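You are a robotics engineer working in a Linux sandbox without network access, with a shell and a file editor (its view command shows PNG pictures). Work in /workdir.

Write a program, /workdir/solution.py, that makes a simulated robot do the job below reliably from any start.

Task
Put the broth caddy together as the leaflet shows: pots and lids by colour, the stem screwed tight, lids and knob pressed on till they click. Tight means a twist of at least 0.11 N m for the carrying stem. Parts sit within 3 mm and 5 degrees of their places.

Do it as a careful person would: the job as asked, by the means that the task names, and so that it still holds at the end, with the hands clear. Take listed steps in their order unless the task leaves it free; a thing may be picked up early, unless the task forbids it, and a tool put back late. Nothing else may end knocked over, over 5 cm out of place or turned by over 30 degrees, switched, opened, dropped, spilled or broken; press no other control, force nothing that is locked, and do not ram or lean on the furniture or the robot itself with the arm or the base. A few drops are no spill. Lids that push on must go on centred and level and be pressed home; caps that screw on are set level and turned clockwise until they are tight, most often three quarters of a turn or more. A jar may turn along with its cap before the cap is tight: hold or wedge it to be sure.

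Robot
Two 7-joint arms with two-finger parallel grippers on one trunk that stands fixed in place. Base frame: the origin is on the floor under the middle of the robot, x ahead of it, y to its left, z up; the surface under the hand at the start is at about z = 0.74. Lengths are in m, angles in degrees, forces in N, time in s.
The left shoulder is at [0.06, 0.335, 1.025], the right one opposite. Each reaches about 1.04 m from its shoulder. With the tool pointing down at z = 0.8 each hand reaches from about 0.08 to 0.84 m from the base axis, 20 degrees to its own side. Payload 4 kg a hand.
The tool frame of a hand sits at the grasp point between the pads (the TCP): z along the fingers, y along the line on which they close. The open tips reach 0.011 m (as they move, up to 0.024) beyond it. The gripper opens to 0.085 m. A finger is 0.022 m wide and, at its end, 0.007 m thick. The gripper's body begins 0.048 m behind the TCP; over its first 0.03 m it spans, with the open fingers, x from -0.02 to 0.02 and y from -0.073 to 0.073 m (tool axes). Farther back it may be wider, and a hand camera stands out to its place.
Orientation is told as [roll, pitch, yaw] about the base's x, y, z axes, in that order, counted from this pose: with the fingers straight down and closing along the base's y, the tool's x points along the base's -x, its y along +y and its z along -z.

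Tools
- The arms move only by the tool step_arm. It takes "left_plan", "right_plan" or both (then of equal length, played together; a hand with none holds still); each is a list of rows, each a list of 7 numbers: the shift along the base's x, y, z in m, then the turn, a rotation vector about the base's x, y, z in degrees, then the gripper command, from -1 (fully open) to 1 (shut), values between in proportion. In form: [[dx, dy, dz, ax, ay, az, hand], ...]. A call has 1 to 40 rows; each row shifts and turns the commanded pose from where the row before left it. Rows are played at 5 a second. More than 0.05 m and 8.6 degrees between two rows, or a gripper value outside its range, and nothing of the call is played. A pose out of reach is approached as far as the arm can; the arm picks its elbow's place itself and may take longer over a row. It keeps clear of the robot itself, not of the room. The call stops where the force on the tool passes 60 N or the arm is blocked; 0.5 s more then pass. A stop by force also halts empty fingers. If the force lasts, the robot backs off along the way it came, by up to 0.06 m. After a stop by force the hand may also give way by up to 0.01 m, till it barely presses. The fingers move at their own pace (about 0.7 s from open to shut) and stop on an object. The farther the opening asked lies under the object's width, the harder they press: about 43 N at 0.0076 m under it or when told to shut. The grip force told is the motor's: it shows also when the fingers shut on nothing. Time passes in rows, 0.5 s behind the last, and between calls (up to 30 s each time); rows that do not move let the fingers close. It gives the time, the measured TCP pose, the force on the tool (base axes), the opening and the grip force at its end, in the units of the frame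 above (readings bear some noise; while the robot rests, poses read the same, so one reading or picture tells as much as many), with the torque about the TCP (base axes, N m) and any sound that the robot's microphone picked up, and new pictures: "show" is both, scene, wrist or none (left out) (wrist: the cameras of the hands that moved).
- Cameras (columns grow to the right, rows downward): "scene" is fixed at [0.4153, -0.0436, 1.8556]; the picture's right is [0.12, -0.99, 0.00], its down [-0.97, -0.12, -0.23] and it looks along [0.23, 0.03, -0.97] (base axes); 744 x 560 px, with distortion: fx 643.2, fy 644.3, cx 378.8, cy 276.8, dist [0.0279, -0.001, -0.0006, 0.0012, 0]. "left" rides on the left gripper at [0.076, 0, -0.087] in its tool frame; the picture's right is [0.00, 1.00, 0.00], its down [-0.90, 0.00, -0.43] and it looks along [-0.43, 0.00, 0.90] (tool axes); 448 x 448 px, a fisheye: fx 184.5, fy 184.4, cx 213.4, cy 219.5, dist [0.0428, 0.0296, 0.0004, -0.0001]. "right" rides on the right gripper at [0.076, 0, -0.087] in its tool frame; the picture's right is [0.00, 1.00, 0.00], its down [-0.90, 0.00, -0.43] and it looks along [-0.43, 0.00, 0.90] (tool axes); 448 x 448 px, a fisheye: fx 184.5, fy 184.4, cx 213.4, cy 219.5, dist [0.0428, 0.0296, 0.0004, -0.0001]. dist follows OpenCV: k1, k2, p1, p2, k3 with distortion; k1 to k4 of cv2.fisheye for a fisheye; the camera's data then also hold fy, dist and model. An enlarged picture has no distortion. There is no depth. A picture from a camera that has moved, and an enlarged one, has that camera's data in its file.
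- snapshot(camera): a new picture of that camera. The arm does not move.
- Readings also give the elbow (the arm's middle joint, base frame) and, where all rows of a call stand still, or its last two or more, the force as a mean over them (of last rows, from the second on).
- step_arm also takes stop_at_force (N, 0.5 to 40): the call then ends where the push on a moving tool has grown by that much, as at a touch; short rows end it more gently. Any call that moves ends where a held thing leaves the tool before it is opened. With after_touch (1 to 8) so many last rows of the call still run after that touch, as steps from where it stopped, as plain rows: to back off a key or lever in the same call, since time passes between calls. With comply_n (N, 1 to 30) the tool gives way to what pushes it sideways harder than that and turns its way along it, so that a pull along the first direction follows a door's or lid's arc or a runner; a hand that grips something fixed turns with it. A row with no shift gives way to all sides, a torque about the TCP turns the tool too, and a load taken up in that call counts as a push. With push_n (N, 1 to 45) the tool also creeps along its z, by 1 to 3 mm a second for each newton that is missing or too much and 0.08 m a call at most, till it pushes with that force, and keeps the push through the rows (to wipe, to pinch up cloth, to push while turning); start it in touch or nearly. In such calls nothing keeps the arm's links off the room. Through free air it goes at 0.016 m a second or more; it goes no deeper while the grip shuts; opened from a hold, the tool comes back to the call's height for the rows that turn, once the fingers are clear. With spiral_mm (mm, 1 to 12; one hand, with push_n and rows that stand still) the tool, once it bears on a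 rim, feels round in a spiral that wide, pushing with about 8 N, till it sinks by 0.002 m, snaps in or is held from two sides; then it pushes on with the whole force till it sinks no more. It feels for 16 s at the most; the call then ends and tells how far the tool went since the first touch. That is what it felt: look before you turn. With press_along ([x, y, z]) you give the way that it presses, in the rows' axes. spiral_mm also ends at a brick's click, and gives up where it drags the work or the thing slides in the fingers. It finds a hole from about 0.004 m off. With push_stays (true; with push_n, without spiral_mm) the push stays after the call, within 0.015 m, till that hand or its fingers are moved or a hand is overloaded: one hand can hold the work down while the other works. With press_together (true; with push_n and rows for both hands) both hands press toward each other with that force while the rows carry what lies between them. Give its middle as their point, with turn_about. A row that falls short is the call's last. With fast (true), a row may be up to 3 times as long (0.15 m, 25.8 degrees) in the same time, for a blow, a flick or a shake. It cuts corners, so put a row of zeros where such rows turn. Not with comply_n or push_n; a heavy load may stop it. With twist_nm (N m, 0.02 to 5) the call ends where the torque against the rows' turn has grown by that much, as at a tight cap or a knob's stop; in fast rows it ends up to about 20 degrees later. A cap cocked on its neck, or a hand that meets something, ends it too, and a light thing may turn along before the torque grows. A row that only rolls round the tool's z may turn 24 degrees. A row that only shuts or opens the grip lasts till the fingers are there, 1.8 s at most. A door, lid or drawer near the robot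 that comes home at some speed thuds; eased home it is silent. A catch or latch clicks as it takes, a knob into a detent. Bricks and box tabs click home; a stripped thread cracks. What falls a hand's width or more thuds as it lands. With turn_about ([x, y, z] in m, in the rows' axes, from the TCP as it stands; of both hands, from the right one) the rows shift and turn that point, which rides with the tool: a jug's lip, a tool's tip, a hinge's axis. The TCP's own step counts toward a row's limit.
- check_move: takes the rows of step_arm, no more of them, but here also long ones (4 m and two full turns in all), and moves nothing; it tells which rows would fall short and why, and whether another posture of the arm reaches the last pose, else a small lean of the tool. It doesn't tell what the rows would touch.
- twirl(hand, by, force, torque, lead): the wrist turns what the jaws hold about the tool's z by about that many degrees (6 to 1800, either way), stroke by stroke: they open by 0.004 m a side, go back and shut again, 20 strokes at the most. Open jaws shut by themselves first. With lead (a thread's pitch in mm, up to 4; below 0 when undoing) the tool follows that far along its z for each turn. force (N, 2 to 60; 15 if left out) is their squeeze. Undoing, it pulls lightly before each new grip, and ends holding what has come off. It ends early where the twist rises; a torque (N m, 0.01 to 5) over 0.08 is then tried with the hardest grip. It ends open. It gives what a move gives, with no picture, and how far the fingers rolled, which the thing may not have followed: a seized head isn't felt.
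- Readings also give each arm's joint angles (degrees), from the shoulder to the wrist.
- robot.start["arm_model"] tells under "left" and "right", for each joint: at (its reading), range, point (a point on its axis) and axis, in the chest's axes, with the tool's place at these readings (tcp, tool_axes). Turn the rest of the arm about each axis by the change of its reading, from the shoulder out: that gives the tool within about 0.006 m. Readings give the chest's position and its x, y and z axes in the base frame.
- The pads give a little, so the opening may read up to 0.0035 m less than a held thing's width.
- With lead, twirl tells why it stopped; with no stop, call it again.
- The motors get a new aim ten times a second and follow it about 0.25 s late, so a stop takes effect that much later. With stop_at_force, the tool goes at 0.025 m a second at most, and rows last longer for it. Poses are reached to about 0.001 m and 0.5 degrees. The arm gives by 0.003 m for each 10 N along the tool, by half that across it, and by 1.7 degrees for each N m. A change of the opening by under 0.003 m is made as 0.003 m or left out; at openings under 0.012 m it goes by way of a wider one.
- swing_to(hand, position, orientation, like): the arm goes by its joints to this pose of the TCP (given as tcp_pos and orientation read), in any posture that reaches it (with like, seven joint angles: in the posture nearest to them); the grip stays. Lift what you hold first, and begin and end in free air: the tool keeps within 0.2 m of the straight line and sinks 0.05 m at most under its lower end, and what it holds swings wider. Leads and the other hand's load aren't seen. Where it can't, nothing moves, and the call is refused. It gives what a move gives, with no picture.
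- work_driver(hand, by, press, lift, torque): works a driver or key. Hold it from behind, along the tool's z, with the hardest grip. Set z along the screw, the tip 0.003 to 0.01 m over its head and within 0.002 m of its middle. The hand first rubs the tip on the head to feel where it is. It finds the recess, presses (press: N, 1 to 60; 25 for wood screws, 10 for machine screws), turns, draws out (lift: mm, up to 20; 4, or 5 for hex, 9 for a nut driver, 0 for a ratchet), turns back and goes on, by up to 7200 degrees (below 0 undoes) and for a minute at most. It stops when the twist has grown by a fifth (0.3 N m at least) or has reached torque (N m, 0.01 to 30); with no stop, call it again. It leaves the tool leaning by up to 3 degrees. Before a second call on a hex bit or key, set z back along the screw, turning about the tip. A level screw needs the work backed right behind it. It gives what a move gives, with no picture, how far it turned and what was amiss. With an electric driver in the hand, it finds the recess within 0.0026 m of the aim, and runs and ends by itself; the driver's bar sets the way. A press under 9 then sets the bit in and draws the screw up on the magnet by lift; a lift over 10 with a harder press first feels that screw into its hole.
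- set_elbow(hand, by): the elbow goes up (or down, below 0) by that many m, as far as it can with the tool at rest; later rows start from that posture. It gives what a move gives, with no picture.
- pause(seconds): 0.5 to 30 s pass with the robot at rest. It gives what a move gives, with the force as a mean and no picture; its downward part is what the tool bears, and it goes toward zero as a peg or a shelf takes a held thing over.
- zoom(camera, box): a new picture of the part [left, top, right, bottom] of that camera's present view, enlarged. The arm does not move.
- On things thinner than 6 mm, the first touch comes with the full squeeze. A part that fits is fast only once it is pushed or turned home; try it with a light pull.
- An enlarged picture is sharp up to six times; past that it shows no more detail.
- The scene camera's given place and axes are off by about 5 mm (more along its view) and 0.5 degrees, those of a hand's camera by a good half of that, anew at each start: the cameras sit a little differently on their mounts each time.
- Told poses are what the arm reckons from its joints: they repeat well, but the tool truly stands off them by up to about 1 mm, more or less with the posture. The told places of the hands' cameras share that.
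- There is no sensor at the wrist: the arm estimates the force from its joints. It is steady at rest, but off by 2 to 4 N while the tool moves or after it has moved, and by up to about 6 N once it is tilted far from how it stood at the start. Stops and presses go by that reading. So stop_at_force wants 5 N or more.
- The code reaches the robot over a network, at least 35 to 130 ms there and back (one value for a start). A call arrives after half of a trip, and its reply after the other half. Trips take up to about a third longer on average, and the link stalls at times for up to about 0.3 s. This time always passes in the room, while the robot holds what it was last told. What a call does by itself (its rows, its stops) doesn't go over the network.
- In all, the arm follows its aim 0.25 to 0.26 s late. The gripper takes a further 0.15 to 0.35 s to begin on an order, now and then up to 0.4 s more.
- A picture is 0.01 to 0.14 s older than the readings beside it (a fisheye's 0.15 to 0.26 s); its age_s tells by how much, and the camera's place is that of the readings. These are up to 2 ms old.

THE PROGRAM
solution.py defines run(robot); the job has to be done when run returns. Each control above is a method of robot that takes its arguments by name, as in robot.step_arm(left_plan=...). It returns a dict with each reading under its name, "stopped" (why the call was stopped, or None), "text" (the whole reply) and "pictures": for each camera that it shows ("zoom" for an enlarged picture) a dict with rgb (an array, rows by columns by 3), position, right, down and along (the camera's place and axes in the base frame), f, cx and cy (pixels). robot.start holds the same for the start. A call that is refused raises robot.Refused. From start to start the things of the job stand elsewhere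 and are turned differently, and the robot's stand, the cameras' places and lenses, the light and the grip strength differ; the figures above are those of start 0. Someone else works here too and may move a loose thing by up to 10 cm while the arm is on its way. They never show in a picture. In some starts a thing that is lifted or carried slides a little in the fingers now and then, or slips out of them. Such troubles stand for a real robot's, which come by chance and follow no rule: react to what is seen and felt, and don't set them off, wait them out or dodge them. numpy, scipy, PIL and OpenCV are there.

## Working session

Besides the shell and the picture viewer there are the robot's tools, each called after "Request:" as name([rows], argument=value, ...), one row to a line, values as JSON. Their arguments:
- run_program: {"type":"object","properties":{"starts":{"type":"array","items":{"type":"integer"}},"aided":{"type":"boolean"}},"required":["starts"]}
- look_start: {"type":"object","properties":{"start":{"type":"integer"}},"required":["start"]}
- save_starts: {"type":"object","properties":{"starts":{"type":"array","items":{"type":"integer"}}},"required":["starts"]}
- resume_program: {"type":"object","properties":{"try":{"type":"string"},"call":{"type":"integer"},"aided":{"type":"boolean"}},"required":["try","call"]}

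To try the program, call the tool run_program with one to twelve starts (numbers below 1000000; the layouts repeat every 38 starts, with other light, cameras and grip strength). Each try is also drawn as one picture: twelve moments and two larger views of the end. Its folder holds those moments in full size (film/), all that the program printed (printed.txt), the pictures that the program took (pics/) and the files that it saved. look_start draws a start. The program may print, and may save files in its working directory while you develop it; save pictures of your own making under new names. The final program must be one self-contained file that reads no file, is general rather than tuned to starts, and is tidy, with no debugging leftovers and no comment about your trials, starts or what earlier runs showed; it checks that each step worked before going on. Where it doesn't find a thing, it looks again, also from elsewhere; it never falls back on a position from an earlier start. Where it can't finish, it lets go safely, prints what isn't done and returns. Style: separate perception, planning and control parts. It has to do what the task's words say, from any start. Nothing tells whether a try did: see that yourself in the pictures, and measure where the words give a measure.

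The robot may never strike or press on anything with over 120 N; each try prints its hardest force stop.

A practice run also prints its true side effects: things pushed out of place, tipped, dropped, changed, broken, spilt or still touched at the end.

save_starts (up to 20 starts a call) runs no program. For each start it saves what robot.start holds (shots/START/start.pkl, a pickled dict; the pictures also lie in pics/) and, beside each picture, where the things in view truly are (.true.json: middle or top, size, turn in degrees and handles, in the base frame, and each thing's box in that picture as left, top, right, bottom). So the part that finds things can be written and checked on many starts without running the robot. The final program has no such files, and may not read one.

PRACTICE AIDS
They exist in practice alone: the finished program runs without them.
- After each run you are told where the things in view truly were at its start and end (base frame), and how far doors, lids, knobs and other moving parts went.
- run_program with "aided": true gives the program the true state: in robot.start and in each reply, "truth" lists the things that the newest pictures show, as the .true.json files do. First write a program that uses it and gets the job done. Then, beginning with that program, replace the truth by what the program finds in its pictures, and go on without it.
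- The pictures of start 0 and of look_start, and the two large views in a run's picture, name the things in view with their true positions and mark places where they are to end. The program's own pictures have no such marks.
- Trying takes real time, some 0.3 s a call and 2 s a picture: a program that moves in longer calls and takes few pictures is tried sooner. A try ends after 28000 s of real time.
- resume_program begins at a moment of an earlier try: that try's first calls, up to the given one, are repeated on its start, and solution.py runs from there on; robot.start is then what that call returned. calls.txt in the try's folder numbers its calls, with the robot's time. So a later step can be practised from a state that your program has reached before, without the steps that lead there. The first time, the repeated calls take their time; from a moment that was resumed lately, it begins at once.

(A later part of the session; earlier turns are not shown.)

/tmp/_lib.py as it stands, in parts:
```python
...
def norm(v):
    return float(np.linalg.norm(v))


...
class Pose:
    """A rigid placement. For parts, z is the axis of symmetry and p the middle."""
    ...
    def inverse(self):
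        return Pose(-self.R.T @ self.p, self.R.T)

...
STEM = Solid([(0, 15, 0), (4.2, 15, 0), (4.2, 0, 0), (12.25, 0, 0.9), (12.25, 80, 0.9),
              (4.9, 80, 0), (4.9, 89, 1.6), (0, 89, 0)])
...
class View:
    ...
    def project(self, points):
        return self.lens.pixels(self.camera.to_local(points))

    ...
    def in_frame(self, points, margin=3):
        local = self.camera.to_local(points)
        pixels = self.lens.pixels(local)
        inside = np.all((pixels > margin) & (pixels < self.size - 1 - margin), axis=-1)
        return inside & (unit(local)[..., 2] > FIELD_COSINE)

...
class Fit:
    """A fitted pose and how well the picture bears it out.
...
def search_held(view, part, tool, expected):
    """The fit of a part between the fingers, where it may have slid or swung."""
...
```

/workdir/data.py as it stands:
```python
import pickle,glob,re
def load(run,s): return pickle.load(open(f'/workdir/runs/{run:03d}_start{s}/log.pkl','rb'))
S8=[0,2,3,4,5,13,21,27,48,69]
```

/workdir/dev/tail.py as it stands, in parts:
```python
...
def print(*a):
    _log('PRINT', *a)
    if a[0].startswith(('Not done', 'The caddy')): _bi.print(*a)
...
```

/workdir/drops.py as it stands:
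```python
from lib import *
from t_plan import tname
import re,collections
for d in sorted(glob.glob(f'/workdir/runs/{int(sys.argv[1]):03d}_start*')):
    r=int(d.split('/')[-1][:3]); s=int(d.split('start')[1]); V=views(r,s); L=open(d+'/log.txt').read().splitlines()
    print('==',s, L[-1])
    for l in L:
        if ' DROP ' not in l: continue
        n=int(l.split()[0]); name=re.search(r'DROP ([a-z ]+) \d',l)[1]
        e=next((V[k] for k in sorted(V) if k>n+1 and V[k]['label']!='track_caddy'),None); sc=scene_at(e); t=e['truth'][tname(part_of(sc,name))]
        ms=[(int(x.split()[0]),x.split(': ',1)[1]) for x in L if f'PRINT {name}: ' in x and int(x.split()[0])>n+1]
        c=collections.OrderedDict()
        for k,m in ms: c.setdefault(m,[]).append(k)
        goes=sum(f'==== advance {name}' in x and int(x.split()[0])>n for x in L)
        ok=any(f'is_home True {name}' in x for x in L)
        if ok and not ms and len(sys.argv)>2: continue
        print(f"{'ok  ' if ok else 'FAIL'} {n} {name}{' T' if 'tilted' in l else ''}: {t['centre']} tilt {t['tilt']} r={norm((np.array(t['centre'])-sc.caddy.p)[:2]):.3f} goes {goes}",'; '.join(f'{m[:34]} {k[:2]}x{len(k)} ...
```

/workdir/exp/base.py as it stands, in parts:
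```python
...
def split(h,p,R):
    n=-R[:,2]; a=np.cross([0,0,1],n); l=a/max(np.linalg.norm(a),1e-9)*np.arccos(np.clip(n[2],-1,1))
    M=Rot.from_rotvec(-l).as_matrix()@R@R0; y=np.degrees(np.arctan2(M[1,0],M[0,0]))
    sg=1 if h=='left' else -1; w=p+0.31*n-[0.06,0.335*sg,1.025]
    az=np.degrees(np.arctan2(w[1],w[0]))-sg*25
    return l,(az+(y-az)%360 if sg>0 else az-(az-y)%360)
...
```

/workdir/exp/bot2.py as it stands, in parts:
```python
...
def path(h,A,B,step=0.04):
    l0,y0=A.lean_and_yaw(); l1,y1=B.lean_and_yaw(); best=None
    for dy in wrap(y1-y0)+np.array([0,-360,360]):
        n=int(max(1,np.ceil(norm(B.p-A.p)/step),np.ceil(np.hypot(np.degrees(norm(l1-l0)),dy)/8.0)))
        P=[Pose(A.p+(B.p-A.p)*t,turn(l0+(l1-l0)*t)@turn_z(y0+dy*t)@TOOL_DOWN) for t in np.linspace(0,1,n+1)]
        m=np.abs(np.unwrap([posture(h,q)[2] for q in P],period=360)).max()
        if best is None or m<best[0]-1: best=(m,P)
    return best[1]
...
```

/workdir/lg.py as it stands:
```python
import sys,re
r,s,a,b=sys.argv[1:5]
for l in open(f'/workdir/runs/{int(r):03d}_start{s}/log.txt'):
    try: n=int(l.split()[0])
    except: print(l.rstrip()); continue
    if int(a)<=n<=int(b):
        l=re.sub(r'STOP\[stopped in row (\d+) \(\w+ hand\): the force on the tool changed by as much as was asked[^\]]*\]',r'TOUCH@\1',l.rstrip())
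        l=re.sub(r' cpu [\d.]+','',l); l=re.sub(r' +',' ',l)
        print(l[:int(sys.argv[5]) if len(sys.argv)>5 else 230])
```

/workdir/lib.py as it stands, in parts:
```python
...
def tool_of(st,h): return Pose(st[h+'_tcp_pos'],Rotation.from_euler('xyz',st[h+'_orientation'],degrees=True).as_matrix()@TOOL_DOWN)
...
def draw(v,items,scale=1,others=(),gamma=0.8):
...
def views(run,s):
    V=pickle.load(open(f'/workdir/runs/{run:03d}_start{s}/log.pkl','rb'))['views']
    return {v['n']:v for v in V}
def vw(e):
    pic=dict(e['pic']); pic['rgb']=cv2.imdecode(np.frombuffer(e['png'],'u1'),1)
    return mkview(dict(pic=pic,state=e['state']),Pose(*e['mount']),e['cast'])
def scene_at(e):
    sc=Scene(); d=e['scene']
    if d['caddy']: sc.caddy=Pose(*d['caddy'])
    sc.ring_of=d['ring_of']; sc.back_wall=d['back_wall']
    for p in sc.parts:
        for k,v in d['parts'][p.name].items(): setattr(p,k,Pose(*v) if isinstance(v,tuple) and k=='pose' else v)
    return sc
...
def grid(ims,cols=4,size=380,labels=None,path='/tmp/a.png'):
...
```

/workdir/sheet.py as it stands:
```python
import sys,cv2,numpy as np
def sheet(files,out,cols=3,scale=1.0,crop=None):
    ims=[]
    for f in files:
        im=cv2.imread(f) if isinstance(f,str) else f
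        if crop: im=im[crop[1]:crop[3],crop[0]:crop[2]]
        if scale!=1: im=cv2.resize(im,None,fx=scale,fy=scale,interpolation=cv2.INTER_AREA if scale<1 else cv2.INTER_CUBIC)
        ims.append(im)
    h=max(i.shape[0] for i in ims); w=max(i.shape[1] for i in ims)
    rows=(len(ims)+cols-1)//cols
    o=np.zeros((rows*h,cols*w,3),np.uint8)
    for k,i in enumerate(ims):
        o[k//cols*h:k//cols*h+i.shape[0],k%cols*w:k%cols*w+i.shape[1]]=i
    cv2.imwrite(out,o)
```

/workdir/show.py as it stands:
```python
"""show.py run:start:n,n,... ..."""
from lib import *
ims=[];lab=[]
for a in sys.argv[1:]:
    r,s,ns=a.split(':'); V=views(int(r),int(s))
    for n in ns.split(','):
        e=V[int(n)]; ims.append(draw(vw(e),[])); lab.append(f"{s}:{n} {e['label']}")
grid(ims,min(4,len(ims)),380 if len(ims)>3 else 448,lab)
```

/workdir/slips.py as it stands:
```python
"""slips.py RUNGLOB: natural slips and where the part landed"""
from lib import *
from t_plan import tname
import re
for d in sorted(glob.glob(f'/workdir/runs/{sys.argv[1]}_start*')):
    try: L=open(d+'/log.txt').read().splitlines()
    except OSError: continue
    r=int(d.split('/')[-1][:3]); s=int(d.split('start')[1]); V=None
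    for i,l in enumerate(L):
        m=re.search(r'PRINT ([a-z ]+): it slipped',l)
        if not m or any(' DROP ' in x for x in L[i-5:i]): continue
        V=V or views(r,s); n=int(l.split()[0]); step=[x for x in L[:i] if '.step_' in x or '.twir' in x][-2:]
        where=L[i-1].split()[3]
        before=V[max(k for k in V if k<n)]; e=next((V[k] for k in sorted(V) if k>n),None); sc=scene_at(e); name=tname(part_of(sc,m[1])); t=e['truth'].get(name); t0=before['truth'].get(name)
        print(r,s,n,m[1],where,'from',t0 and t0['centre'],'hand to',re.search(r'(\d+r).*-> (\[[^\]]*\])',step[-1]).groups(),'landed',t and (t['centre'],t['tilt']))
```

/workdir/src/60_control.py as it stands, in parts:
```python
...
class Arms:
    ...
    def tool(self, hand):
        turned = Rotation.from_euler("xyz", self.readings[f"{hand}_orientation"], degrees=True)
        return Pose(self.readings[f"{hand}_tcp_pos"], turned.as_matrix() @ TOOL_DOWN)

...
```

View /workdir/runs/016_start39/film.png

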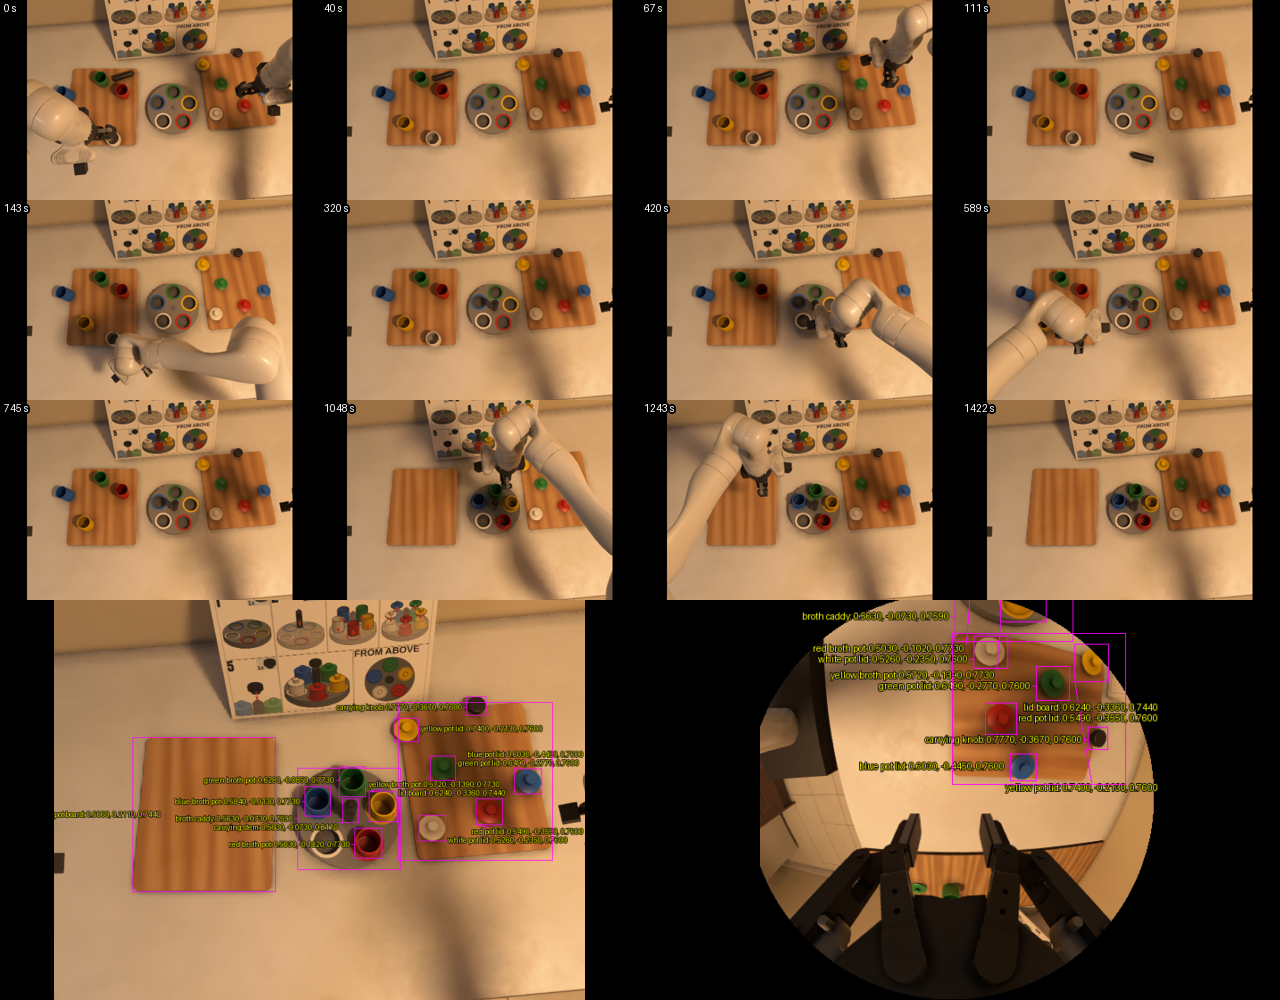

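```bash
cd /workdir && python lg.py 16 39 100 116 250; python lg.py 16 54 36 42 250; python - <<'EOF'
import sys; sys.path.insert(0,'/workdir')
from lib import *
V=views(16,39)
last=None
for n,e in V.items():
    t=e['truth'].get('white broth pot')
    if t and t['centre']!=last: print(n,t['centre'],t['tilt'],t['yaw']); last=t['centre']
EOF
ls runs/016_start39/ runs/016_start39/film; python slips.py '01[256]*'
```

```text
 100 316.3 < is_home True stem [ 0.5633 -0.0731 0.8125] tilt 0.3@43 ERR [ 1.3 -1.1 1.5] truetilt 0 yaw -126.0 seat [ 0.5644 -0.0699 0.8105] sup 0.85 vis 1.00
 100 316.3 ==== advance white pot
 100 316.3 > approach ['white pot']
 100 316.3 < transfer white pot left held [0.0025 0. 0.024 ] slant 7 pick [0.4624 0.1687 0.8011] lean 7 yaw 100 place [ 0.5154 -0.0251 0.7971] lean 7 yaw 105 goal None cost 0.7
 101 319.7 .step_ R 13r -> [ 0.46 -0.44 0.9699] [-0.2, 0.1, -89.8] F[-0.9, 2.6, 0.7] w0.0479
 102 322.5 .step_ L 11r -> [0.464 0.1602 0.8703] [0.0, -7.4, 99.9] F[-1.3, -0.4, -0.1] w0.0655
 103 322.5 < track_part white pot [0.4613 0.1702 0.7769] tilt 0.2@-130 ERR [ 0.3 -0.8 -0.1] truetilt 0 yaw 22.0 sup 0.95 vis 1.00
 103 322.5 < transfer white pot left held [0.0025 0. 0.024 ] slant 7 pick [0.4613 0.1695 0.801 ] lean 8 yaw 98 place [ 0.5154 -0.0251 0.7971] lean 7 yaw 105 goal None cost 0.6
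 103 322.5 > pick_up []
 104 324.7 .step_ L 2r -> [0.4623 0.1622 0.8558] [-0.2, -7.9, 98.0] F[-0.9, -0.4, 0.6] w0.0655
 105 327.7 .step_ L 7r {'stop_at_force': 9} -> [0.4607 0.1694 0.8008] [0.0, -7.4, 97.5] F[-1.5, -1.1, 1.0] w0.0655
 106 329.6 .step_ L 1r -> [0.4608 0.1692 0.8013] [-0.2, -7.4, 97.5] F[-0.4, -0.3, -0.5] w0.0497
 107 330.6 .step_ L 2r -> [0.4618 0.1699 0.8409] [-0.1, -7.8, 97.8] F[-0.7, 0.2, -1.2] w0.0497
 107 330.6 > put_in []
 108 332.8 .step_ L 12r -> [0.506 0.0089 0.9322] [0.2, -7.8, 103.9] F[-1.9, -0.6, -0.9] w0.0029 STOP[stopped in row 8 (left hand): the held thing left the tool; the commanded pose is now the measured one] heard: thud
 108 332.8 ! put_in it slipped out of the fingers
 108 332.8 PRINT white pot: it slipped out of the fingers
 108 332.8 ==== advance white pot
 108 332.8 > find_again ['white pot']
 109 334.4 .step_ L 5r -> [0.4949 0.0493 0.9601] [0.1, 0.2, 90.0] F[-1.3, 0.1, -0.6] w0.0
 109 334.4 > find_parts ['white pot']
 111 334.4 < track_part white pot None TRUE [0.18, 0.014, 0.754] sup 0.53 vis 1.00
 112 334.4 < track_part white pot None TRUE [0.18, 0.014, 0.754] sup 0.16 vis 1.00
 113 334.4 < track_part white pot None TRUE [0.18, 0.014, 0.754] sup 0.48 vis 0.81
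 113 334.4 < find_parts missing ['white pot']
 114 358.3 .step_ L 6r -> [0.4397 0.12 0.9601] [0.1, 0.0, 90.0] F[-1.1, -0.3, 0.8] w0.0
 114 358.3 > find_parts ['white pot']
 116 358.3 < track_part white pot None TRUE [0.18, 0.014, 0.754] sup 0.46 vis 0.96
 36 60.7 < track_part knob [ 0.7945 -0.371 0.7602] tilt 0.0@127 ERR [1.5 1. 0.2] truetilt 0 yaw -161.0 sup 0.88 vis 1.00
 36 60.7 < find_parts missing []
 36 60.7 ==== advance stem
 36 60.7 > pull_caddy [np.float64(0.026000000000000002)]
 37 79.6 .step_ R 12r -> [0.6522 0.0185 0.8187] [0.2, 0.0, -90.2] F[-0.4, -0.5, -1.8] w0.0
 38 82.0 .step_ R 6r {'stop_at_force': 12} -> [0.653 0.0192 0.7894] [0.1, 0.0, -90.1] F[0.6, -0.7, 1.1] w0.0 TOUCH@6
 39 83.2 .step_ R 3r -> [0.6573 0.0192 0.8398] [0.2, 0.1, -90.1] F[0.2, -1.1, -1.4] w0.0
 40 85.4 .step_ R 8r -> [0.5993 0.0002 0.9591] [0.2, 0.0, -90.1] F[1.2, -1.5, 1.0] w0.0
 42 85.4 < track_caddy True [ 0.6343 -0.008 0.766 ] tilt 0.0@0 ERR [1.3 1. 0. ] truetilt 0 yaw -3.0 az 14.6 z 0.7660 sup 0.96 vis 0.98
 42 85.4 < find_caddy True [ 0.6343 -0.008 0.766 ] tilt 0.0@0 ERR [1.3 1. 0. ] truetilt 0 yaw -3.0 sup 0.96 vis 0.98
 42 85.4 ==== advance stem
 42 85.4 > approach ['stem']
 42 85.4 < transfer stem left held [-0.0154 0. 0.0231] slant 83 pick [0.7504 0.1608 0.7727] lean 14 yaw 120 place [ 0.3797 -0.0641 0.7728] lean 12 yaw -109 goal 90 cost 25.2
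3 [0.461, 0.171, 0.777] 0 22.0
110 [0.254, 0.014, 0.765] 90 -180.0
111 [0.18, 0.014, 0.754] 90 0.0
126 [0.18, 0.013, 0.754] 90 0.0
169 [0.18, 0.012, 0.754] 90 0.0
175 [0.18, 0.013, 0.754] 90 0.0
180 [0.18, 0.012, 0.754] 90 0.0
222 [0.18, 0.011, 0.754] 90 0.0
273 [0.18, 0.01, 0.754] 90 0.0
275 [0.18, 0.011, 0.754] 90 0.0
281 [0.18, 0.01, 0.754] 90 0.0
334 [0.18, 0.009, 0.754] 90 0.0
386 [0.18, 0.008, 0.754] 90 0.0
runs/016_start39/:
calls.txt
film
film.png
log.pkl
log.txt
pics
printed.txt
solution.py

runs/016_start39/film:
00_0s.png
01_40s.png
02_67s.png
03_111s.png
04_143s.png
05_320s.png
06_420s.png
07_589s.png
08_745s.png
09_1048s.png
10_1243s.png
11_1422s.png
12 14 212 white lid put_in from [0.479, -0.316, 0.76] hand to ('15r', '[ 0.5179 -0.1132  0.9213]') landed ([0.488, -0.17, 0.752], 0)
12 14 316 red lid put_in from [0.499, -0.446, 0.76] hand to ('16r', '[ 0.5178 -0.2704  0.9208]') landed ([0.519, -0.315, 0.76], 0)
12 18 48 stem pick_up from [0.696, 0.1, 0.76] hand to ('2r', '[0.681  0.1154 0.8198]') landed ([0.634, 0.051, 0.757], 84)
12 9 132 blue pot put_in from [0.652, 0.315, 0.773] hand to ('17r', '[0.6526 0.1042 0.9356]') landed ([0.682, 0.251, 0.773], 90)
12 9 197 red pot put_in from [0.666, 0.088, 0.777] hand to ('20r', '[0.6316 0.0039 0.9342]') landed ([0.526, 0.045, 0.773], 91)
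12 9 385 knob put_in from [0.768, -0.48, 0.76] hand to ('18r', '[ 0.6997 -0.2868  0.9092]') landed ([0.724, -0.349, 0.76], 0)
15 30 146 green pot put_in from [0.779, 0.328, 0.777] hand to ('16r', '[0.7241 0.0932 0.933 ]') landed ([0.834, 0.013, 0.765], 90)
15 37 77 stem put_in from [0.37, -0.079, 0.784] hand to ('15r', '[ 0.5394 -0.0958  0.9034]') landed ([0.41, -0.07, 0.753], 90)
15 4 94 stem put_in from [0.581, -0.068, 0.861] hand to ('14r', '[0.4607 0.4404 0.97  ]') landed ([0.628, -0.034, 0.779], 90)
15 4 139 stem put_in from [0.584, -0.07, 0.862] hand to ('15r', '[0.4603 0.4403 0.9695]') landed ([0.622, -0.03, 0.779], 90)
16 30 44 stem put_down from [0.781, 0.267, 0.76] hand to ('20r', '[ 0.3603 -0.108   0.8379]') landed ([0.31, -0.187, 0.753], 90)
16 30 329 red lid put_in from [0.532, -0.363, 0.76] hand to ('17r', '[ 0.5572 -0.2047  0.9208]') landed ([0.548, -0.257, 0.76], 0)
16 38 203 white lid put_in from [0.563, -0.292, 0.76] hand to ('15r', '[ 0.6082 -0.1848  0.9197]') landed ([0.574, -0.189, 0.758], 19)
16 39 108 white pot put_in from [0.461, 0.171, 0.777] hand to ('12r', '[0.506  0.0089 0.9322]') landed ([0.254, 0.014, 0.765], 90)
```

```bash
cd /workdir && python drops.py 13 2>&1 | grep -i "pot\|stem" | cut -c1-170; python lg.py 15 4 80 96 200 | grep -v "measure\|track_caddy"
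```

```text
ok   73 stem T: [0.573, 0.018, 0.778] tilt 90 r=0.084 goes 2 
ok   135 white pot: [0.468, 0.018, 0.769] tilt 0 r=0.144 goes 1 
ok   167 blue pot: [0.658, 0.051, 0.769] tilt 98 r=0.140 goes 4 
ok   242 green pot: [0.774, -0.001, 0.765] tilt 90 r=0.204 goes 3 
ok   307 yellow pot: [0.584, -0.195, 0.773] tilt 72 r=0.128 goes 2 
ok   355 red pot: [0.558, -0.035, 0.831] tilt 7 r=0.038 goes 1 
ok   73 stem: [0.56, -0.042, 0.777] tilt 73 r=0.051 goes 4 it slipped out of the fingers [89]x1
ok   154 white pot: [0.664, 0.062, 0.768] tilt 97 r=0.129 goes 4 it is not to be seen [205]x1
FAIL 274 blue pot: [0.55, -0.224, 0.029] tilt 0 r=0.179 goes 13 it is not to be seen [309, 345]x5; it is no longer where it was [547]x1
ok   352 green pot: [0.721, 0.027, 0.765] tilt 90 r=0.138 goes 3 
ok   411 yellow pot: [0.631, 0.068, 0.775] tilt 18 r=0.126 goes 1 
ok   447 red pot: [0.829, 0.048, 0.768] tilt 82 r=0.243 goes 4 it doesn't keep its place [466]x1
FAIL 690 blue lid: [0.654, -0.324, 0.76] tilt 0 r=0.272 goes 7 its pot is not where it was [709, 727]x6
ok   71 stem: [0.568, -0.09, 0.779] tilt 90 r=0.057 goes 4 it slipped out of the fingers [92]x1
FAIL 186 white pot T: [0.18, 0.223, 0.755] tilt 90 r=0.500 goes 13 it is not to be seen [235]x1; it is no longer where it was [250, 476]x5
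FAIL 256 blue pot: [0.974, 0.281, 0.765] tilt 90 r=0.495 goes 13 it is not to be seen [288, 320]x6
ok   327 green pot: [0.68, 0.143, 0.777] tilt 0 r=0.204 goes 1 
ok   361 yellow pot: [0.539, -0.065, 0.785] tilt 65 r=0.068 goes 2 
ok   406 red pot: [0.563, -0.008, 0.785] tilt 52 r=0.059 goes 3 it doesn't keep its place [427]x1
FAIL 637 white lid: [0.564, -0.202, 0.76] tilt 0 r=0.158 goes 7 its pot is not where it was [654, 673]x6
FAIL 688 blue lid T: [0.667, -0.068, 0.853] tilt 1 r=0.066 goes 6 its pot is not where it was [693, 711]x7
ok   87 stem: [0.664, -0.18, 0.778] tilt 90 r=0.070 goes 2 
ok   143 white pot: [0.59, -0.081, 0.786] tilt 50 r=0.057 goes 2 
ok   193 blue pot T: [0.448, 0.035, 0.765] tilt 90 r=0.241 goes 2 it slipped out of the fingers [195]x1
ok   243 green pot T: [0.686, -0.188, 0.795] tilt 0 r=0.086 goes 1 
ok   274 yellow pot: [0.604, 0.079, 0.777] tilt 0 r=0.201 goes 1 
ok   311 red pot: [0.591, 0.058, 0.773] tilt 90 r=0.183 goes 2 
 80 161.5 .step_ R 2r -> [ 0.5832 -0.0679 0.8522] [1.6, 2.9, -139.3] F[-0.6, -1.3, 1.0] w0.0248
 81 162.5 .step_ R 2r -> [ 0.5839 -0.0669 0.8522] [1.6, 2.4, -139.3] F[-0.6, -0.1, 0.8] w0.0248
 82 163.5 .step_ R 2r -> [ 0.5823 -0.0667 0.8516] [1.6, 2.9, -138.7] F[-0.6, -1.1, 0.7] w0.0248
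 83 164.4 .step_ R 2r -> [ 0.584 -0.0675 0.8522] [1.6, 2.4, -139.2] F[-0.3, -1.0, 0.3] w0.0248
 84 165.9 .step_ R 4r {'stop_at_force': 7} -> [ 0.5834 -0.0676 0.8409] [1.5, 2.3, -139.2] F[-0.4, -1.4, -0.1] w0.0248 TOUCH@3
 84 165.9 > screw_tight ['right', array([ 0.5833, -0.0671, 0.8339])]
 85 172.7 .step_ L 14r -> [0.3644 0.0128 0.9327] [-44.1, 0.9, 59.6] F[2.5, -1.0, 2.0] w0.0
 86 174.4 .step_ L 6r -> [ 0.4841 -0.0595 0.8042] [-43.9, 0.7, 59.8] F[1.8, -1.5, 1.2] w0.0
 87 176.2 .step_ L 5r {'stop_at_force': 7} -> [ 0.4831 -0.0604 0.7866] [-43.9, 0.7, 59.7] F[1.6, -0.5, 2.8] w0.0 TOUCH@4
 88 177.6 .step_ L 4r {'push_n': 20, 'push_stays': True} -> [ 0.4842 -0.0611 0.7862] [-45.0, 0.6, 59.9] F[-2.7, 3.0, 20.4] w0.0
 89 200.7 .twirl R 0r {'by': 720, 'force': 20, 'torque': 0.2, 'lead': 1.25} -> [ 0.5838 -0.0685 0.8392] [0.5, 2.9, -159.3] F[-0.2, -0.9, 1.4] w0.0 STOP[the grip shut on nothing] fingers rolled: 200.0 
 90 201.7 .step_ R 2r -> [ 0.5828 -0.067 0.8353] [-0.1, -0.1, -159.3] F[0.3, -1.1, 0.4] w0.0
 91 202.7 .step_ L 2r -> [ 0.4827 -0.0589 0.7976] [-43.1, 1.1, 59.6] F[1.9, -1.6, 0.8] w0.0
 92 203.7 .step_ L 2r -> [ 0.4829 -0.0601 0.8087] [-43.7, 0.8, 59.6] F[1.7, -0.7, 1.3] w0.0
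 93 205.4 .step_ L 6r -> [0.3648 0.0126 0.9328] [-44.1, 0.5, 59.5] F[2.7, -0.6, 0.8] w0.0
 94 211.8 .step_ L 14r -> [0.4607 0.4404 0.97 ] [0.0, 0.0, 90.3] F[-0.6, -0.2, 0.0] w0.0
 94 211.8 ! screw_tight it slipped out of the fingers
 94 211.8 ! put_in it slipped out of the fingers
 94 211.8 PRINT stem: it slipped out of the fingers
 94 211.8 ==== advance stem
 94 211.8 > find_again ['stem']
 95 215.4 .step_ R 14r -> [ 0.5299 -0.0305 0.9607] [0.4, 0.1, -90.1] F[0.9, -1.2, 0.4] w0.0
 95 215.4 > find_parts ['stem']
```

```bash
cd /workdir && python show.py 16:39:110,115; python - <<'EOF'
import sys; sys.path.insert(0,'/workdir')
from lib import *
V=views(16,39); ims=[]
for n,e in V.items():
    if n>108 and e['pic'].get('model')=='fisheye':
        v=vw(e); p=np.array([[.18,.014,.754]])
        if v.in_frame(p)[0] and norm(v.camera.p-p[0])<.42:
            px=v.project(p)[0].astype(int); im=draw(v,[])
            im=cv2.copyMakeBorder(im,70,70,70,70,0)[px[1]:px[1]+140,px[0]:px[0]+140]; ims.append(im)
            if len(ims)==1: ims.insert(0,draw(v,[]))
grid(ims[:4],4,448)
EOF
```

```text
(no output)
```

View /tmp/a.png

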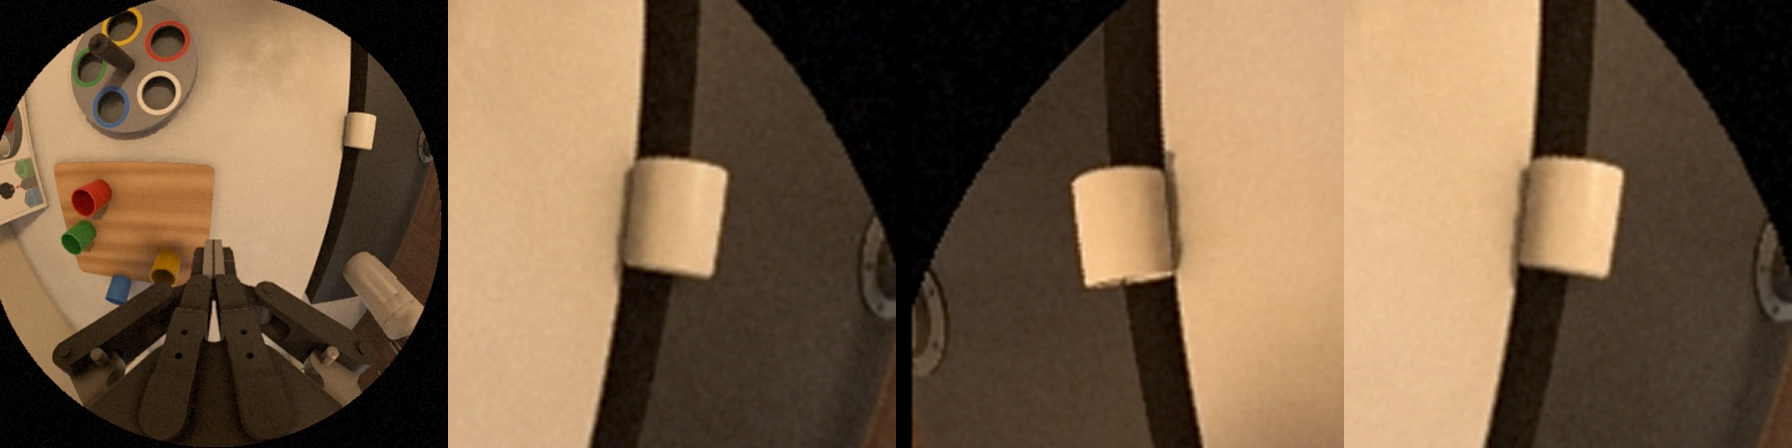

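```bash
cd /workdir && cat > stems.py <<'EOF'
import glob,re,sys,numpy as np
for d in sorted(glob.glob(f'/workdir/runs/{sys.argv[1]}_start*')):
    try: L=open(d+'/log.txt').read().splitlines()
    except: continue
    for i,l in enumerate(L):
        if '> screw_tight' in l:
            home=np.array(re.search(r'array\(\[([^\]]*)\]',l)[1].split(','),float)
            p=np.array(re.search(r'-> \[([^\]]*)\]',L[i-1])[1].split(),float); o=re.findall(r'\[([^\]]*)\]',L[i-1])[1]
            ml=[x for x in L[max(0,i-16):i] if 'measure_load' in x][-1]
            tc=[x for x in L[max(0,i-16):i] if 'track_caddy' in x][-1]
            tw=[(re.search(r'rolled: ([-\d.]+)',x) or [0,'?'])[1]+('!' if 'nothing' in x else '') for x in L[i:i+14] if '.twirl' in x]
            print(d.split('/')[-1],l.split()[0],np.round((p-home)*1e3,1),o,'| held',re.search(r'tilt ([\d.]+)',ml)[1],re.search(r'ERR (\[[^\]]*\] truetilt \d+)',ml)[1] if 'ERR' in ml else '','caddy',re.search(r'ERR (\[[^\]]*\])',tc)[1] if 'ERR' in tc else '',tw)
EOF
python stems.py '01[256]'; python lg.py 15 4 66 80 250; python lg.py 15 4 118 140 200 | grep "twirl\|measure_load\|TOUCH"
```

```text
012_start10 83 [-0.5 -0.1  4.8] 0.1, -0.7, -154.8 | held 0.4 [-1.8 -0.7 -0.9] truetilt 0 caddy [-1.5 -0.3  0. ] ['720.0', '701.0']
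012_start11 94 [ 0.6 -0.2  4.6] 0.1, -0.3, 146.2 | held 0.7 [ 0.7  1.6 -0.3] truetilt 0 caddy [1.  2.2 0. ] ['720.0', '710.0']
012_start12 84 [ 0.2 -0.3  4.1] 0.1, -0.1, -139.8 | held 0.3 [-0.3  1.4 -1. ] truetilt 0 caddy [-0.1  2.4  0. ] ['720.0', '685.0']
012_start14 68 [0.2 0.1 6.7] 0.4, 0.3, -139.0 | held 0.7 [-0.3  1.2  1.8] truetilt 0 caddy [-1.7  0.3  0. ] ['720.0', '684.0']
012_start15 78 [0.4 0.2 4. ] 0.0, -1.2, -151.4 | held 1.1 [-1.5  0.1 -1.5] truetilt 0 caddy [-1.5  0.9  0. ] ['720.0', '720.0', '2.0']
012_start17 65 [0.9 0.5 3.4] 0.1, -0.5, -140.0 | held 0.8 [-1.1  0.2 -1.5] truetilt 0 caddy [-0.8  1.1  0. ] ['720.0', '720.0', '2.0']
012_start18 102 [ 0.4 -0.6  3.9] 0.0, -0.5, -140.5 | held 0.8 [ 1.7  0.1 -0.6] truetilt 0 caddy [1.4 0.5 0. ] ['720.0', '685.0']
012_start19 73 [0.5 0.3 3.6] 0.2, -0.8, -140.1 | held 1.1 [-1.5 -1.1 -1.1] truetilt 0 caddy [-1.6 -0.3  0. ] ['720.0', '683.0']
012_start6 81 [0.1 0.  5.6] 0.1, -0.5, -148.2 | held 0.1 [1.4 0.9 0.5] truetilt 1 caddy [0.2 0.  0. ] ['720.0', '720.0', '2.0']
012_start7 82 [0.5 0.1 4.9] 0.2, -0.4, -139.2 | held 0.7 [ 0.3 -1.3 -0.3] truetilt 0 caddy [-0.1 -1.   0. ] ['720.0', '684.0']
012_start8 82 [-0.1  0.4  4.6] 0.2, -0.7, -139.9 | held 0.7 [ 0.6  0.4 -0.5] truetilt 0 caddy [1.5 1.5 0. ] ['720.0', '720.0', '2.0']
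012_start9 85 [-0.5 -0.6  5. ] 0.0, -0.1, -150.2 | held 0.2 [-1.2  0.7 -0.6] truetilt 0 caddy [-0.6  2.   0. ] ['720.0', '684.0']
015_start25 83 [ 0.4 -0.2  2. ] 0.6, -2.0, -140.2 | held 2.4 [-2.8 -1.6 -3. ] truetilt 0 caddy [-1.9  1.   0. ] ['720.0', '680.0']
015_start26 70 [0.1 0.4 5.3] -0.2, 0.2, -140.1 | held 0.3 [1.2 1.3 0.8] truetilt 0 caddy [0.7 1.1 0. ] ['720.0', '683.0']
015_start29 132 [0.1 0.  5.9] -0.1, 0.3, -147.2 | held 0.2 [-0.5  0.3  0.2] truetilt 0 caddy [-1.6 -0.4  0. ] ['720.0', '680.0']
015_start30 82 [ 0.5 -0.1  5. ] 0.1, 0.2, 149.5 | held 0.2 [ 0.1 -0.9  0.2] truetilt 0 caddy [-1.2 -0.2  0. ] ['720.0', '710.0']
015_start33 106 [-0.5  0.2  6.1] 0.1, -0.3, -147.9 | held 0.2 [2.  1.6 1. ] truetilt 0 caddy [0.3 0.9 0. ] ['720.0', '683.0']
015_start34 113 [0.6 0.4 5.1] 0.3, -0.4, -142.4 | held 0.6 [0.8 0.6 0.5] truetilt 1 caddy [1.  0.7 0. ] ['720.0', '720.0', '1.0']
015_start36 89 [-0.4  0.2  5.5] -0.2, 0.8, -139.7 | held 1.1 [-1.8 -0.1  0.9] truetilt 1 caddy [-2.3 -0.7  0. ] ['720.0', '685.0']
015_start37 119 [ 0.8 -0.1  6. ] -0.1, 0.2, -149.0 | held 0.6 [ 0.5 -0.   1. ] truetilt 0 caddy [-0.3 -0.2  0. ] ['720.0', '682.0']
015_start4 84 [ 0.1 -0.5  7. ] 1.5, 2.3, -139.2 | held 3.1 [-0.4  0.5 -4. ] truetilt 0 caddy [-1.3  0.6  0. ] ['200.0!']
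015_start4 129 [0.4 0.5 7.4] 1.2, -2.0, -138.8 | held 2.3 [-3.3 -1.5 -4.9] truetilt 0 caddy [-2. -0.  0.] ['200.0!']
015_start4 174 [-1.   0.1  1.3] 1.5, -1.5, -138.9 | held 2.6 [-2.8 -2.3 -4. ] truetilt 0 caddy [-2.1  0.8  0. ] ['720.0', '685.0']
015_start5 77 [0.  0.3 5.5] 0.1, 0.0, -149.9 | held 0.1 [-1.7  1.8  0.7] truetilt 0 caddy [-2.5  1.2  0. ] ['720.0', '683.0']
016_start29 153 [-0.1 -0.2  6.3] -0.1, 0.2, -146.6 | held 0.6 [-1.1  1.2  1. ] truetilt 0 caddy [-1.5  0.2  0. ] ['720.0', '683.0']
016_start30 114 [0.1 0.5 5.2] 0.4, 0.0, 149.5 | held 1.0 [-0.2 -0.7  0.3] truetilt 1 caddy [-1.1 -0.4  0. ] ['720.0', '710.0']
016_start35 80 [-0.1  0.4  5.3] -0.4, -0.7, -151.6 | held 0.8 [ 0.5 -1.3  0.1] truetilt 0 caddy [ 0.6 -2.   0. ] ['720.0', '720.0', '2.0']
016_start38 82 [0.6 0.2 5.3] -0.4, -0.1, -149.3 | held 0.5 [-1.8 -0.1  0.6] truetilt 0 caddy [-2.5 -0.7  0. ] ['720.0', '682.0']
016_start39 81 [-0.3 -0.5  5.6] -0.2, 0.1, -144.7 | held 0.7 [ 0.9 -0.9  1.5] truetilt 1 caddy [ 0.4 -1.9  0. ] ['720.0', '720.0', '1.0']
016_start40 75 [0.3 0.3 5.8] -0.3, 0.2, -146.0 | held 0.6 [-0.8 -0.3  0.8] truetilt 0 caddy [-1.3 -1.   0. ] ['720.0', '720.0', '2.0']
016_start41 93 [0.3 0.2 5.2] -0.1, 0.4, -139.9 | held 0.8 [ 0.1 -1.3  0. ] truetilt 1 caddy [-0.6 -1.7  0. ] ['720.0', '681.0']
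016_start51 92 [ 0.3 -0.6  5. ] 0.0, -0.1, 144.5 | held 0.1 [-0.1  0.9  0.3] truetilt 0 caddy [-0.6  0.9  0. ] ['720.0', '710.0', '1.0']
016_start54 87 [ 0.2 -0.3  5.4] 0.1, 0.0, -145.3 | held 0.2 [1.3 1.3 0.1] truetilt 0 caddy [0.6 1.1 0. ] ['720.0', '720.0', '2.0']
016_start58 82 [0.5 0.1 4.3] -0.1, -0.5, -140.9 | held 0.3 [-0.7 -0.1 -0.8] truetilt 0 caddy [-0.9 -0.6  0. ] ['720.0', '720.0', '2.0']
016_start60 82 [-0.9 -0.6  4.4] 0.1, -0.4, -145.5 | held 0.8 [ 1.6  0.6 -0.8] truetilt 0 caddy [0.9 0.4 0. ] ['720.0', '720.0', '1.0']
016_start73 82 [-0.5 -0.5  7.8] 0.0, 2.4, -151.8 | held 2.5 [2.3 1.8 3.2] truetilt 0 caddy [-1.   0.7  0. ] ['720.0', '683.0']
 66 141.7 .step_ R 3r -> [0.4204 0.0369 0.8511] [0.4, 45.0, -39.8] F[-0.3, -1.6, 1.5] w0.0371
 67 141.7 < track_part stem [0.3698 0.0794 0.7847] tilt 0.0@-133 ERR [-1.2 0.4 0.7] truetilt 0 yaw -49.0 sup 0.85 vis 1.00
 67 141.7 ==== advance stem
 67 141.7 > approach ['stem']
 67 141.7 < transfer stem right held [-0. 0. 0.0176] slant 0 pick [0.3698 0.0794 0.8023] lean 0 yaw -50 place [ 0.5826 -0.0671 0.8281] lean 0 yaw -139 goal None cost 2.1
 68 145.6 .step_ R 11r -> [0.3696 0.0796 0.8722] [-0.5, 0.1, -50.1] F[1.6, -1.1, 1.7] w0.0413
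 69 145.6 < track_part stem [0.3696 0.0798 0.7852] tilt 0.0@-68 ERR [-1.4 0.8 1.2] truetilt 0 yaw -49.0 sup 0.84 vis 1.00
 69 145.6 < transfer stem right held [-0. 0. 0.0176] slant 0 pick [0.3696 0.0798 0.8028] lean 0 yaw -50 place [ 0.5826 -0.0671 0.8281] lean 0 yaw -139 goal None cost 1.8
 69 145.6 > pick_up []
 70 147.6 .step_ R 2r -> [0.3697 0.0796 0.8576] [0.0, 0.1, -50.1] F[0.2, -1.0, 0.7] w0.0413
 71 150.6 .step_ R 7r {'stop_at_force': 9} -> [0.3696 0.08 0.8028] [0.2, -0.3, -50.1] F[0.7, -0.7, 2.1] w0.0413
 72 151.9 .step_ R 1r -> [0.3697 0.0798 0.8039] [0.2, -0.3, -50.1] F[0.7, -1.4, 1.9] w0.0248
 73 152.9 .step_ R 2r -> [0.3694 0.08 0.8426] [0.0, 0.1, -50.0] F[-0.7, 0.0, 0.1] w0.0248
 73 152.9 > put_in []
 74 157.1 .step_ R 18r -> [ 0.5829 -0.068 0.9523] [0.1, 0.2, -138.9] F[-0.2, -1.3, -0.4] w0.0248
 75 157.1 < track_caddy True [ 0.5824 -0.0673 0.766 ] tilt 0.0@0 ERR [-1.6 0.7 0. ] truetilt 0 yaw -91.0 az 70.9 z 0.7660 sup 0.93 vis 0.90
 76 158.4 .step_ R 3r -> [ 0.5825 -0.0669 0.8804] [0.2, -0.2, -139.4] F[-0.1, -1.4, -0.7] w0.0248
 77 158.4 < track_caddy True [ 0.5827 -0.0674 0.766 ] tilt 0.0@0 ERR [-1.3 0.6 0. ] truetilt 0 yaw -91.0 az 70.8 z 0.7661 sup 0.93 vis 0.80
 77 158.4 < measure_seat [ 0.5827 -0.0674 0.8105] (nominal [ 0.5827 -0.0674 0.8105]) sup 0.93 vis 0.80
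 78 158.4 < measure_load held [-0.0018 -0.0008 0.0234] [ 0.0462 0.0265 -0.9986] -> [ 0.5806 -0.0675 0.857 ] tilt 3.1@16 ERR [-0.4 0.5 -4. ] truetilt 0 yaw -139.0 sup 0.67 vis 0.89
 78 158.4 > lower_in ['right', array([ 0.5833, -0.0671, 0.8339]), Kind(name='stem', shape=<<run_path>.Solid object at 0x7f8192f9eb10>, attitudes=[(0, 1), (90, 36)], flat_tilts=(0, 90), drop_tilts=(0, 90), grips=[(0.025, 0.06, (0.022, 0.015, 0.005, 0.
 79 160.6 .step_ R 2r -> [ 0.5836 -0.0666 0.8646] [1.1, 2.5, -138.8] F[-0.2, -1.5, 0.8] w0.0248
 80 161.5 .step_ R 2r -> [ 0.5832 -0.0679 0.8522] [1.6, 2.9, -139.3] F[-0.6, -1.3, 1.0] w0.0248
 126 298.0 < measure_load held [-0.0048 -0.0008 0.0226] [-0.0347 0.0222 -0.9992] -> [ 0.5807 -0.0715 0.8571] tilt 2.3@-109 ERR [-3.3 -1.5 -4.9] truetilt 0 yaw -139.0 sup 0.64 vis 0.87
 129 302.6 .step_ R 4r {'stop_at_force': 7} -> [ 0.5899 -0.0651 0.8403] [1.2, -2.0, -138.8] F[-0.6, -1.0, 1.1] w0.0248 TOUCH@3
 132 312.6 .step_ L 5r {'stop_at_force': 7} -> [ 0.4862 -0.0621 0.7866] [-44.0, 0.6, 59.8] F[2.8, -2.1, 2.3] w0.0 TOUCH@3
 134 337.1 .twirl R 0r {'by': 720, 'force': 20, 'torque': 0.2, 'lead': 1.25} -> [ 0.5897 -0.0637 0.838 ] [1.9, -1.2, -159.0] F[-0.1, -1.2, 0.8] w0.0 STOP[the grip shut on nothing] fingers rolled: 200.
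```

```bash
cd /workdir && cat > t_held.py <<'EOF'
from lib import *
import re
from t_plan import tname
def held_cases(name,runs='01[256]'):
    out=[]
    for d in sorted(glob.glob(f'/workdir/runs/{runs}_start*')):
        r,s=int(d.split('/')[-1][:3]),int(d.split('start')[1]); V=views(r,s)
        for n,e in V.items():
            if e['label']=='measure_load':
                ld=e['scene']['loads'][e['hand']]
                if name in ld[0]: out.append((r,s,n,e))
    return out
if __name__=='__main__':
    for k in ('stem','knob','lid','pot'):
        c=held_cases(k); pickle.dump(c,open(f'/tmp/held_{k}.pkl','wb')); print(k,len(c))
EOF
python t_held.py; cat > /tmp/t.py <<'EOF'
import sys; sys.path.insert(0,'/workdir')
from lib import *
C=pickle.load(open('/tmp/held_stem.pkl','rb')); ims=[];lab=[]
for r,s,n,e in C:
    if (r,s,n) not in((15,4,78),(15,4,126),(15,25,77),(16,73,76),(15,25,78),(16,73,77),(15,25,79),(16,73,78),(16,73,79),(15,25,80),(12,10,79),(12,10,80)): continue
    v=vw(e); sc=scene_at(e); ld=e['scene']['loads'][e['hand']]; tool=tool_of(e['state'],e['hand'])
    f=search_held(v,sc.stem,tool,Pose(*ld[1])); f0=Fit(STEM,tool@Pose(*ld[1]),v)
    print(r,s,n,f.support,f0.support,(tool.inverse()@f.pose).p,ld[1][0])
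    ims+=[draw(v,[(STEM,f.pose)],gamma=.5),draw(v,[(STEM,f0.pose)],gamma=.5)]; lab+=[f'{s}:{n} fit',f'{s}:{n} expected']
grid(ims,4,448,lab)
EOF
python /tmp/t.py
```

```text
stem 100
knob 35
lid 160
pot 173
15 25 77 0.692075293014153 0.2714610386228462 [-0.0041 -0.0006  0.022 ] [-0.      0.      0.0176]
15 4 78 0.669426306132136 0.2522937515529804 [-0.0018 -0.0008  0.0234] [-0.      0.      0.0176]
15 4 126 0.63531148118651 0.29724658880567784 [-0.0048 -0.0008  0.0226] [-0.      0.      0.0176]
16 73 77 0.7393550301288492 0.2558266140407892 [ 0.0012 -0.001   0.0159] [-0.      0.      0.0176]
```

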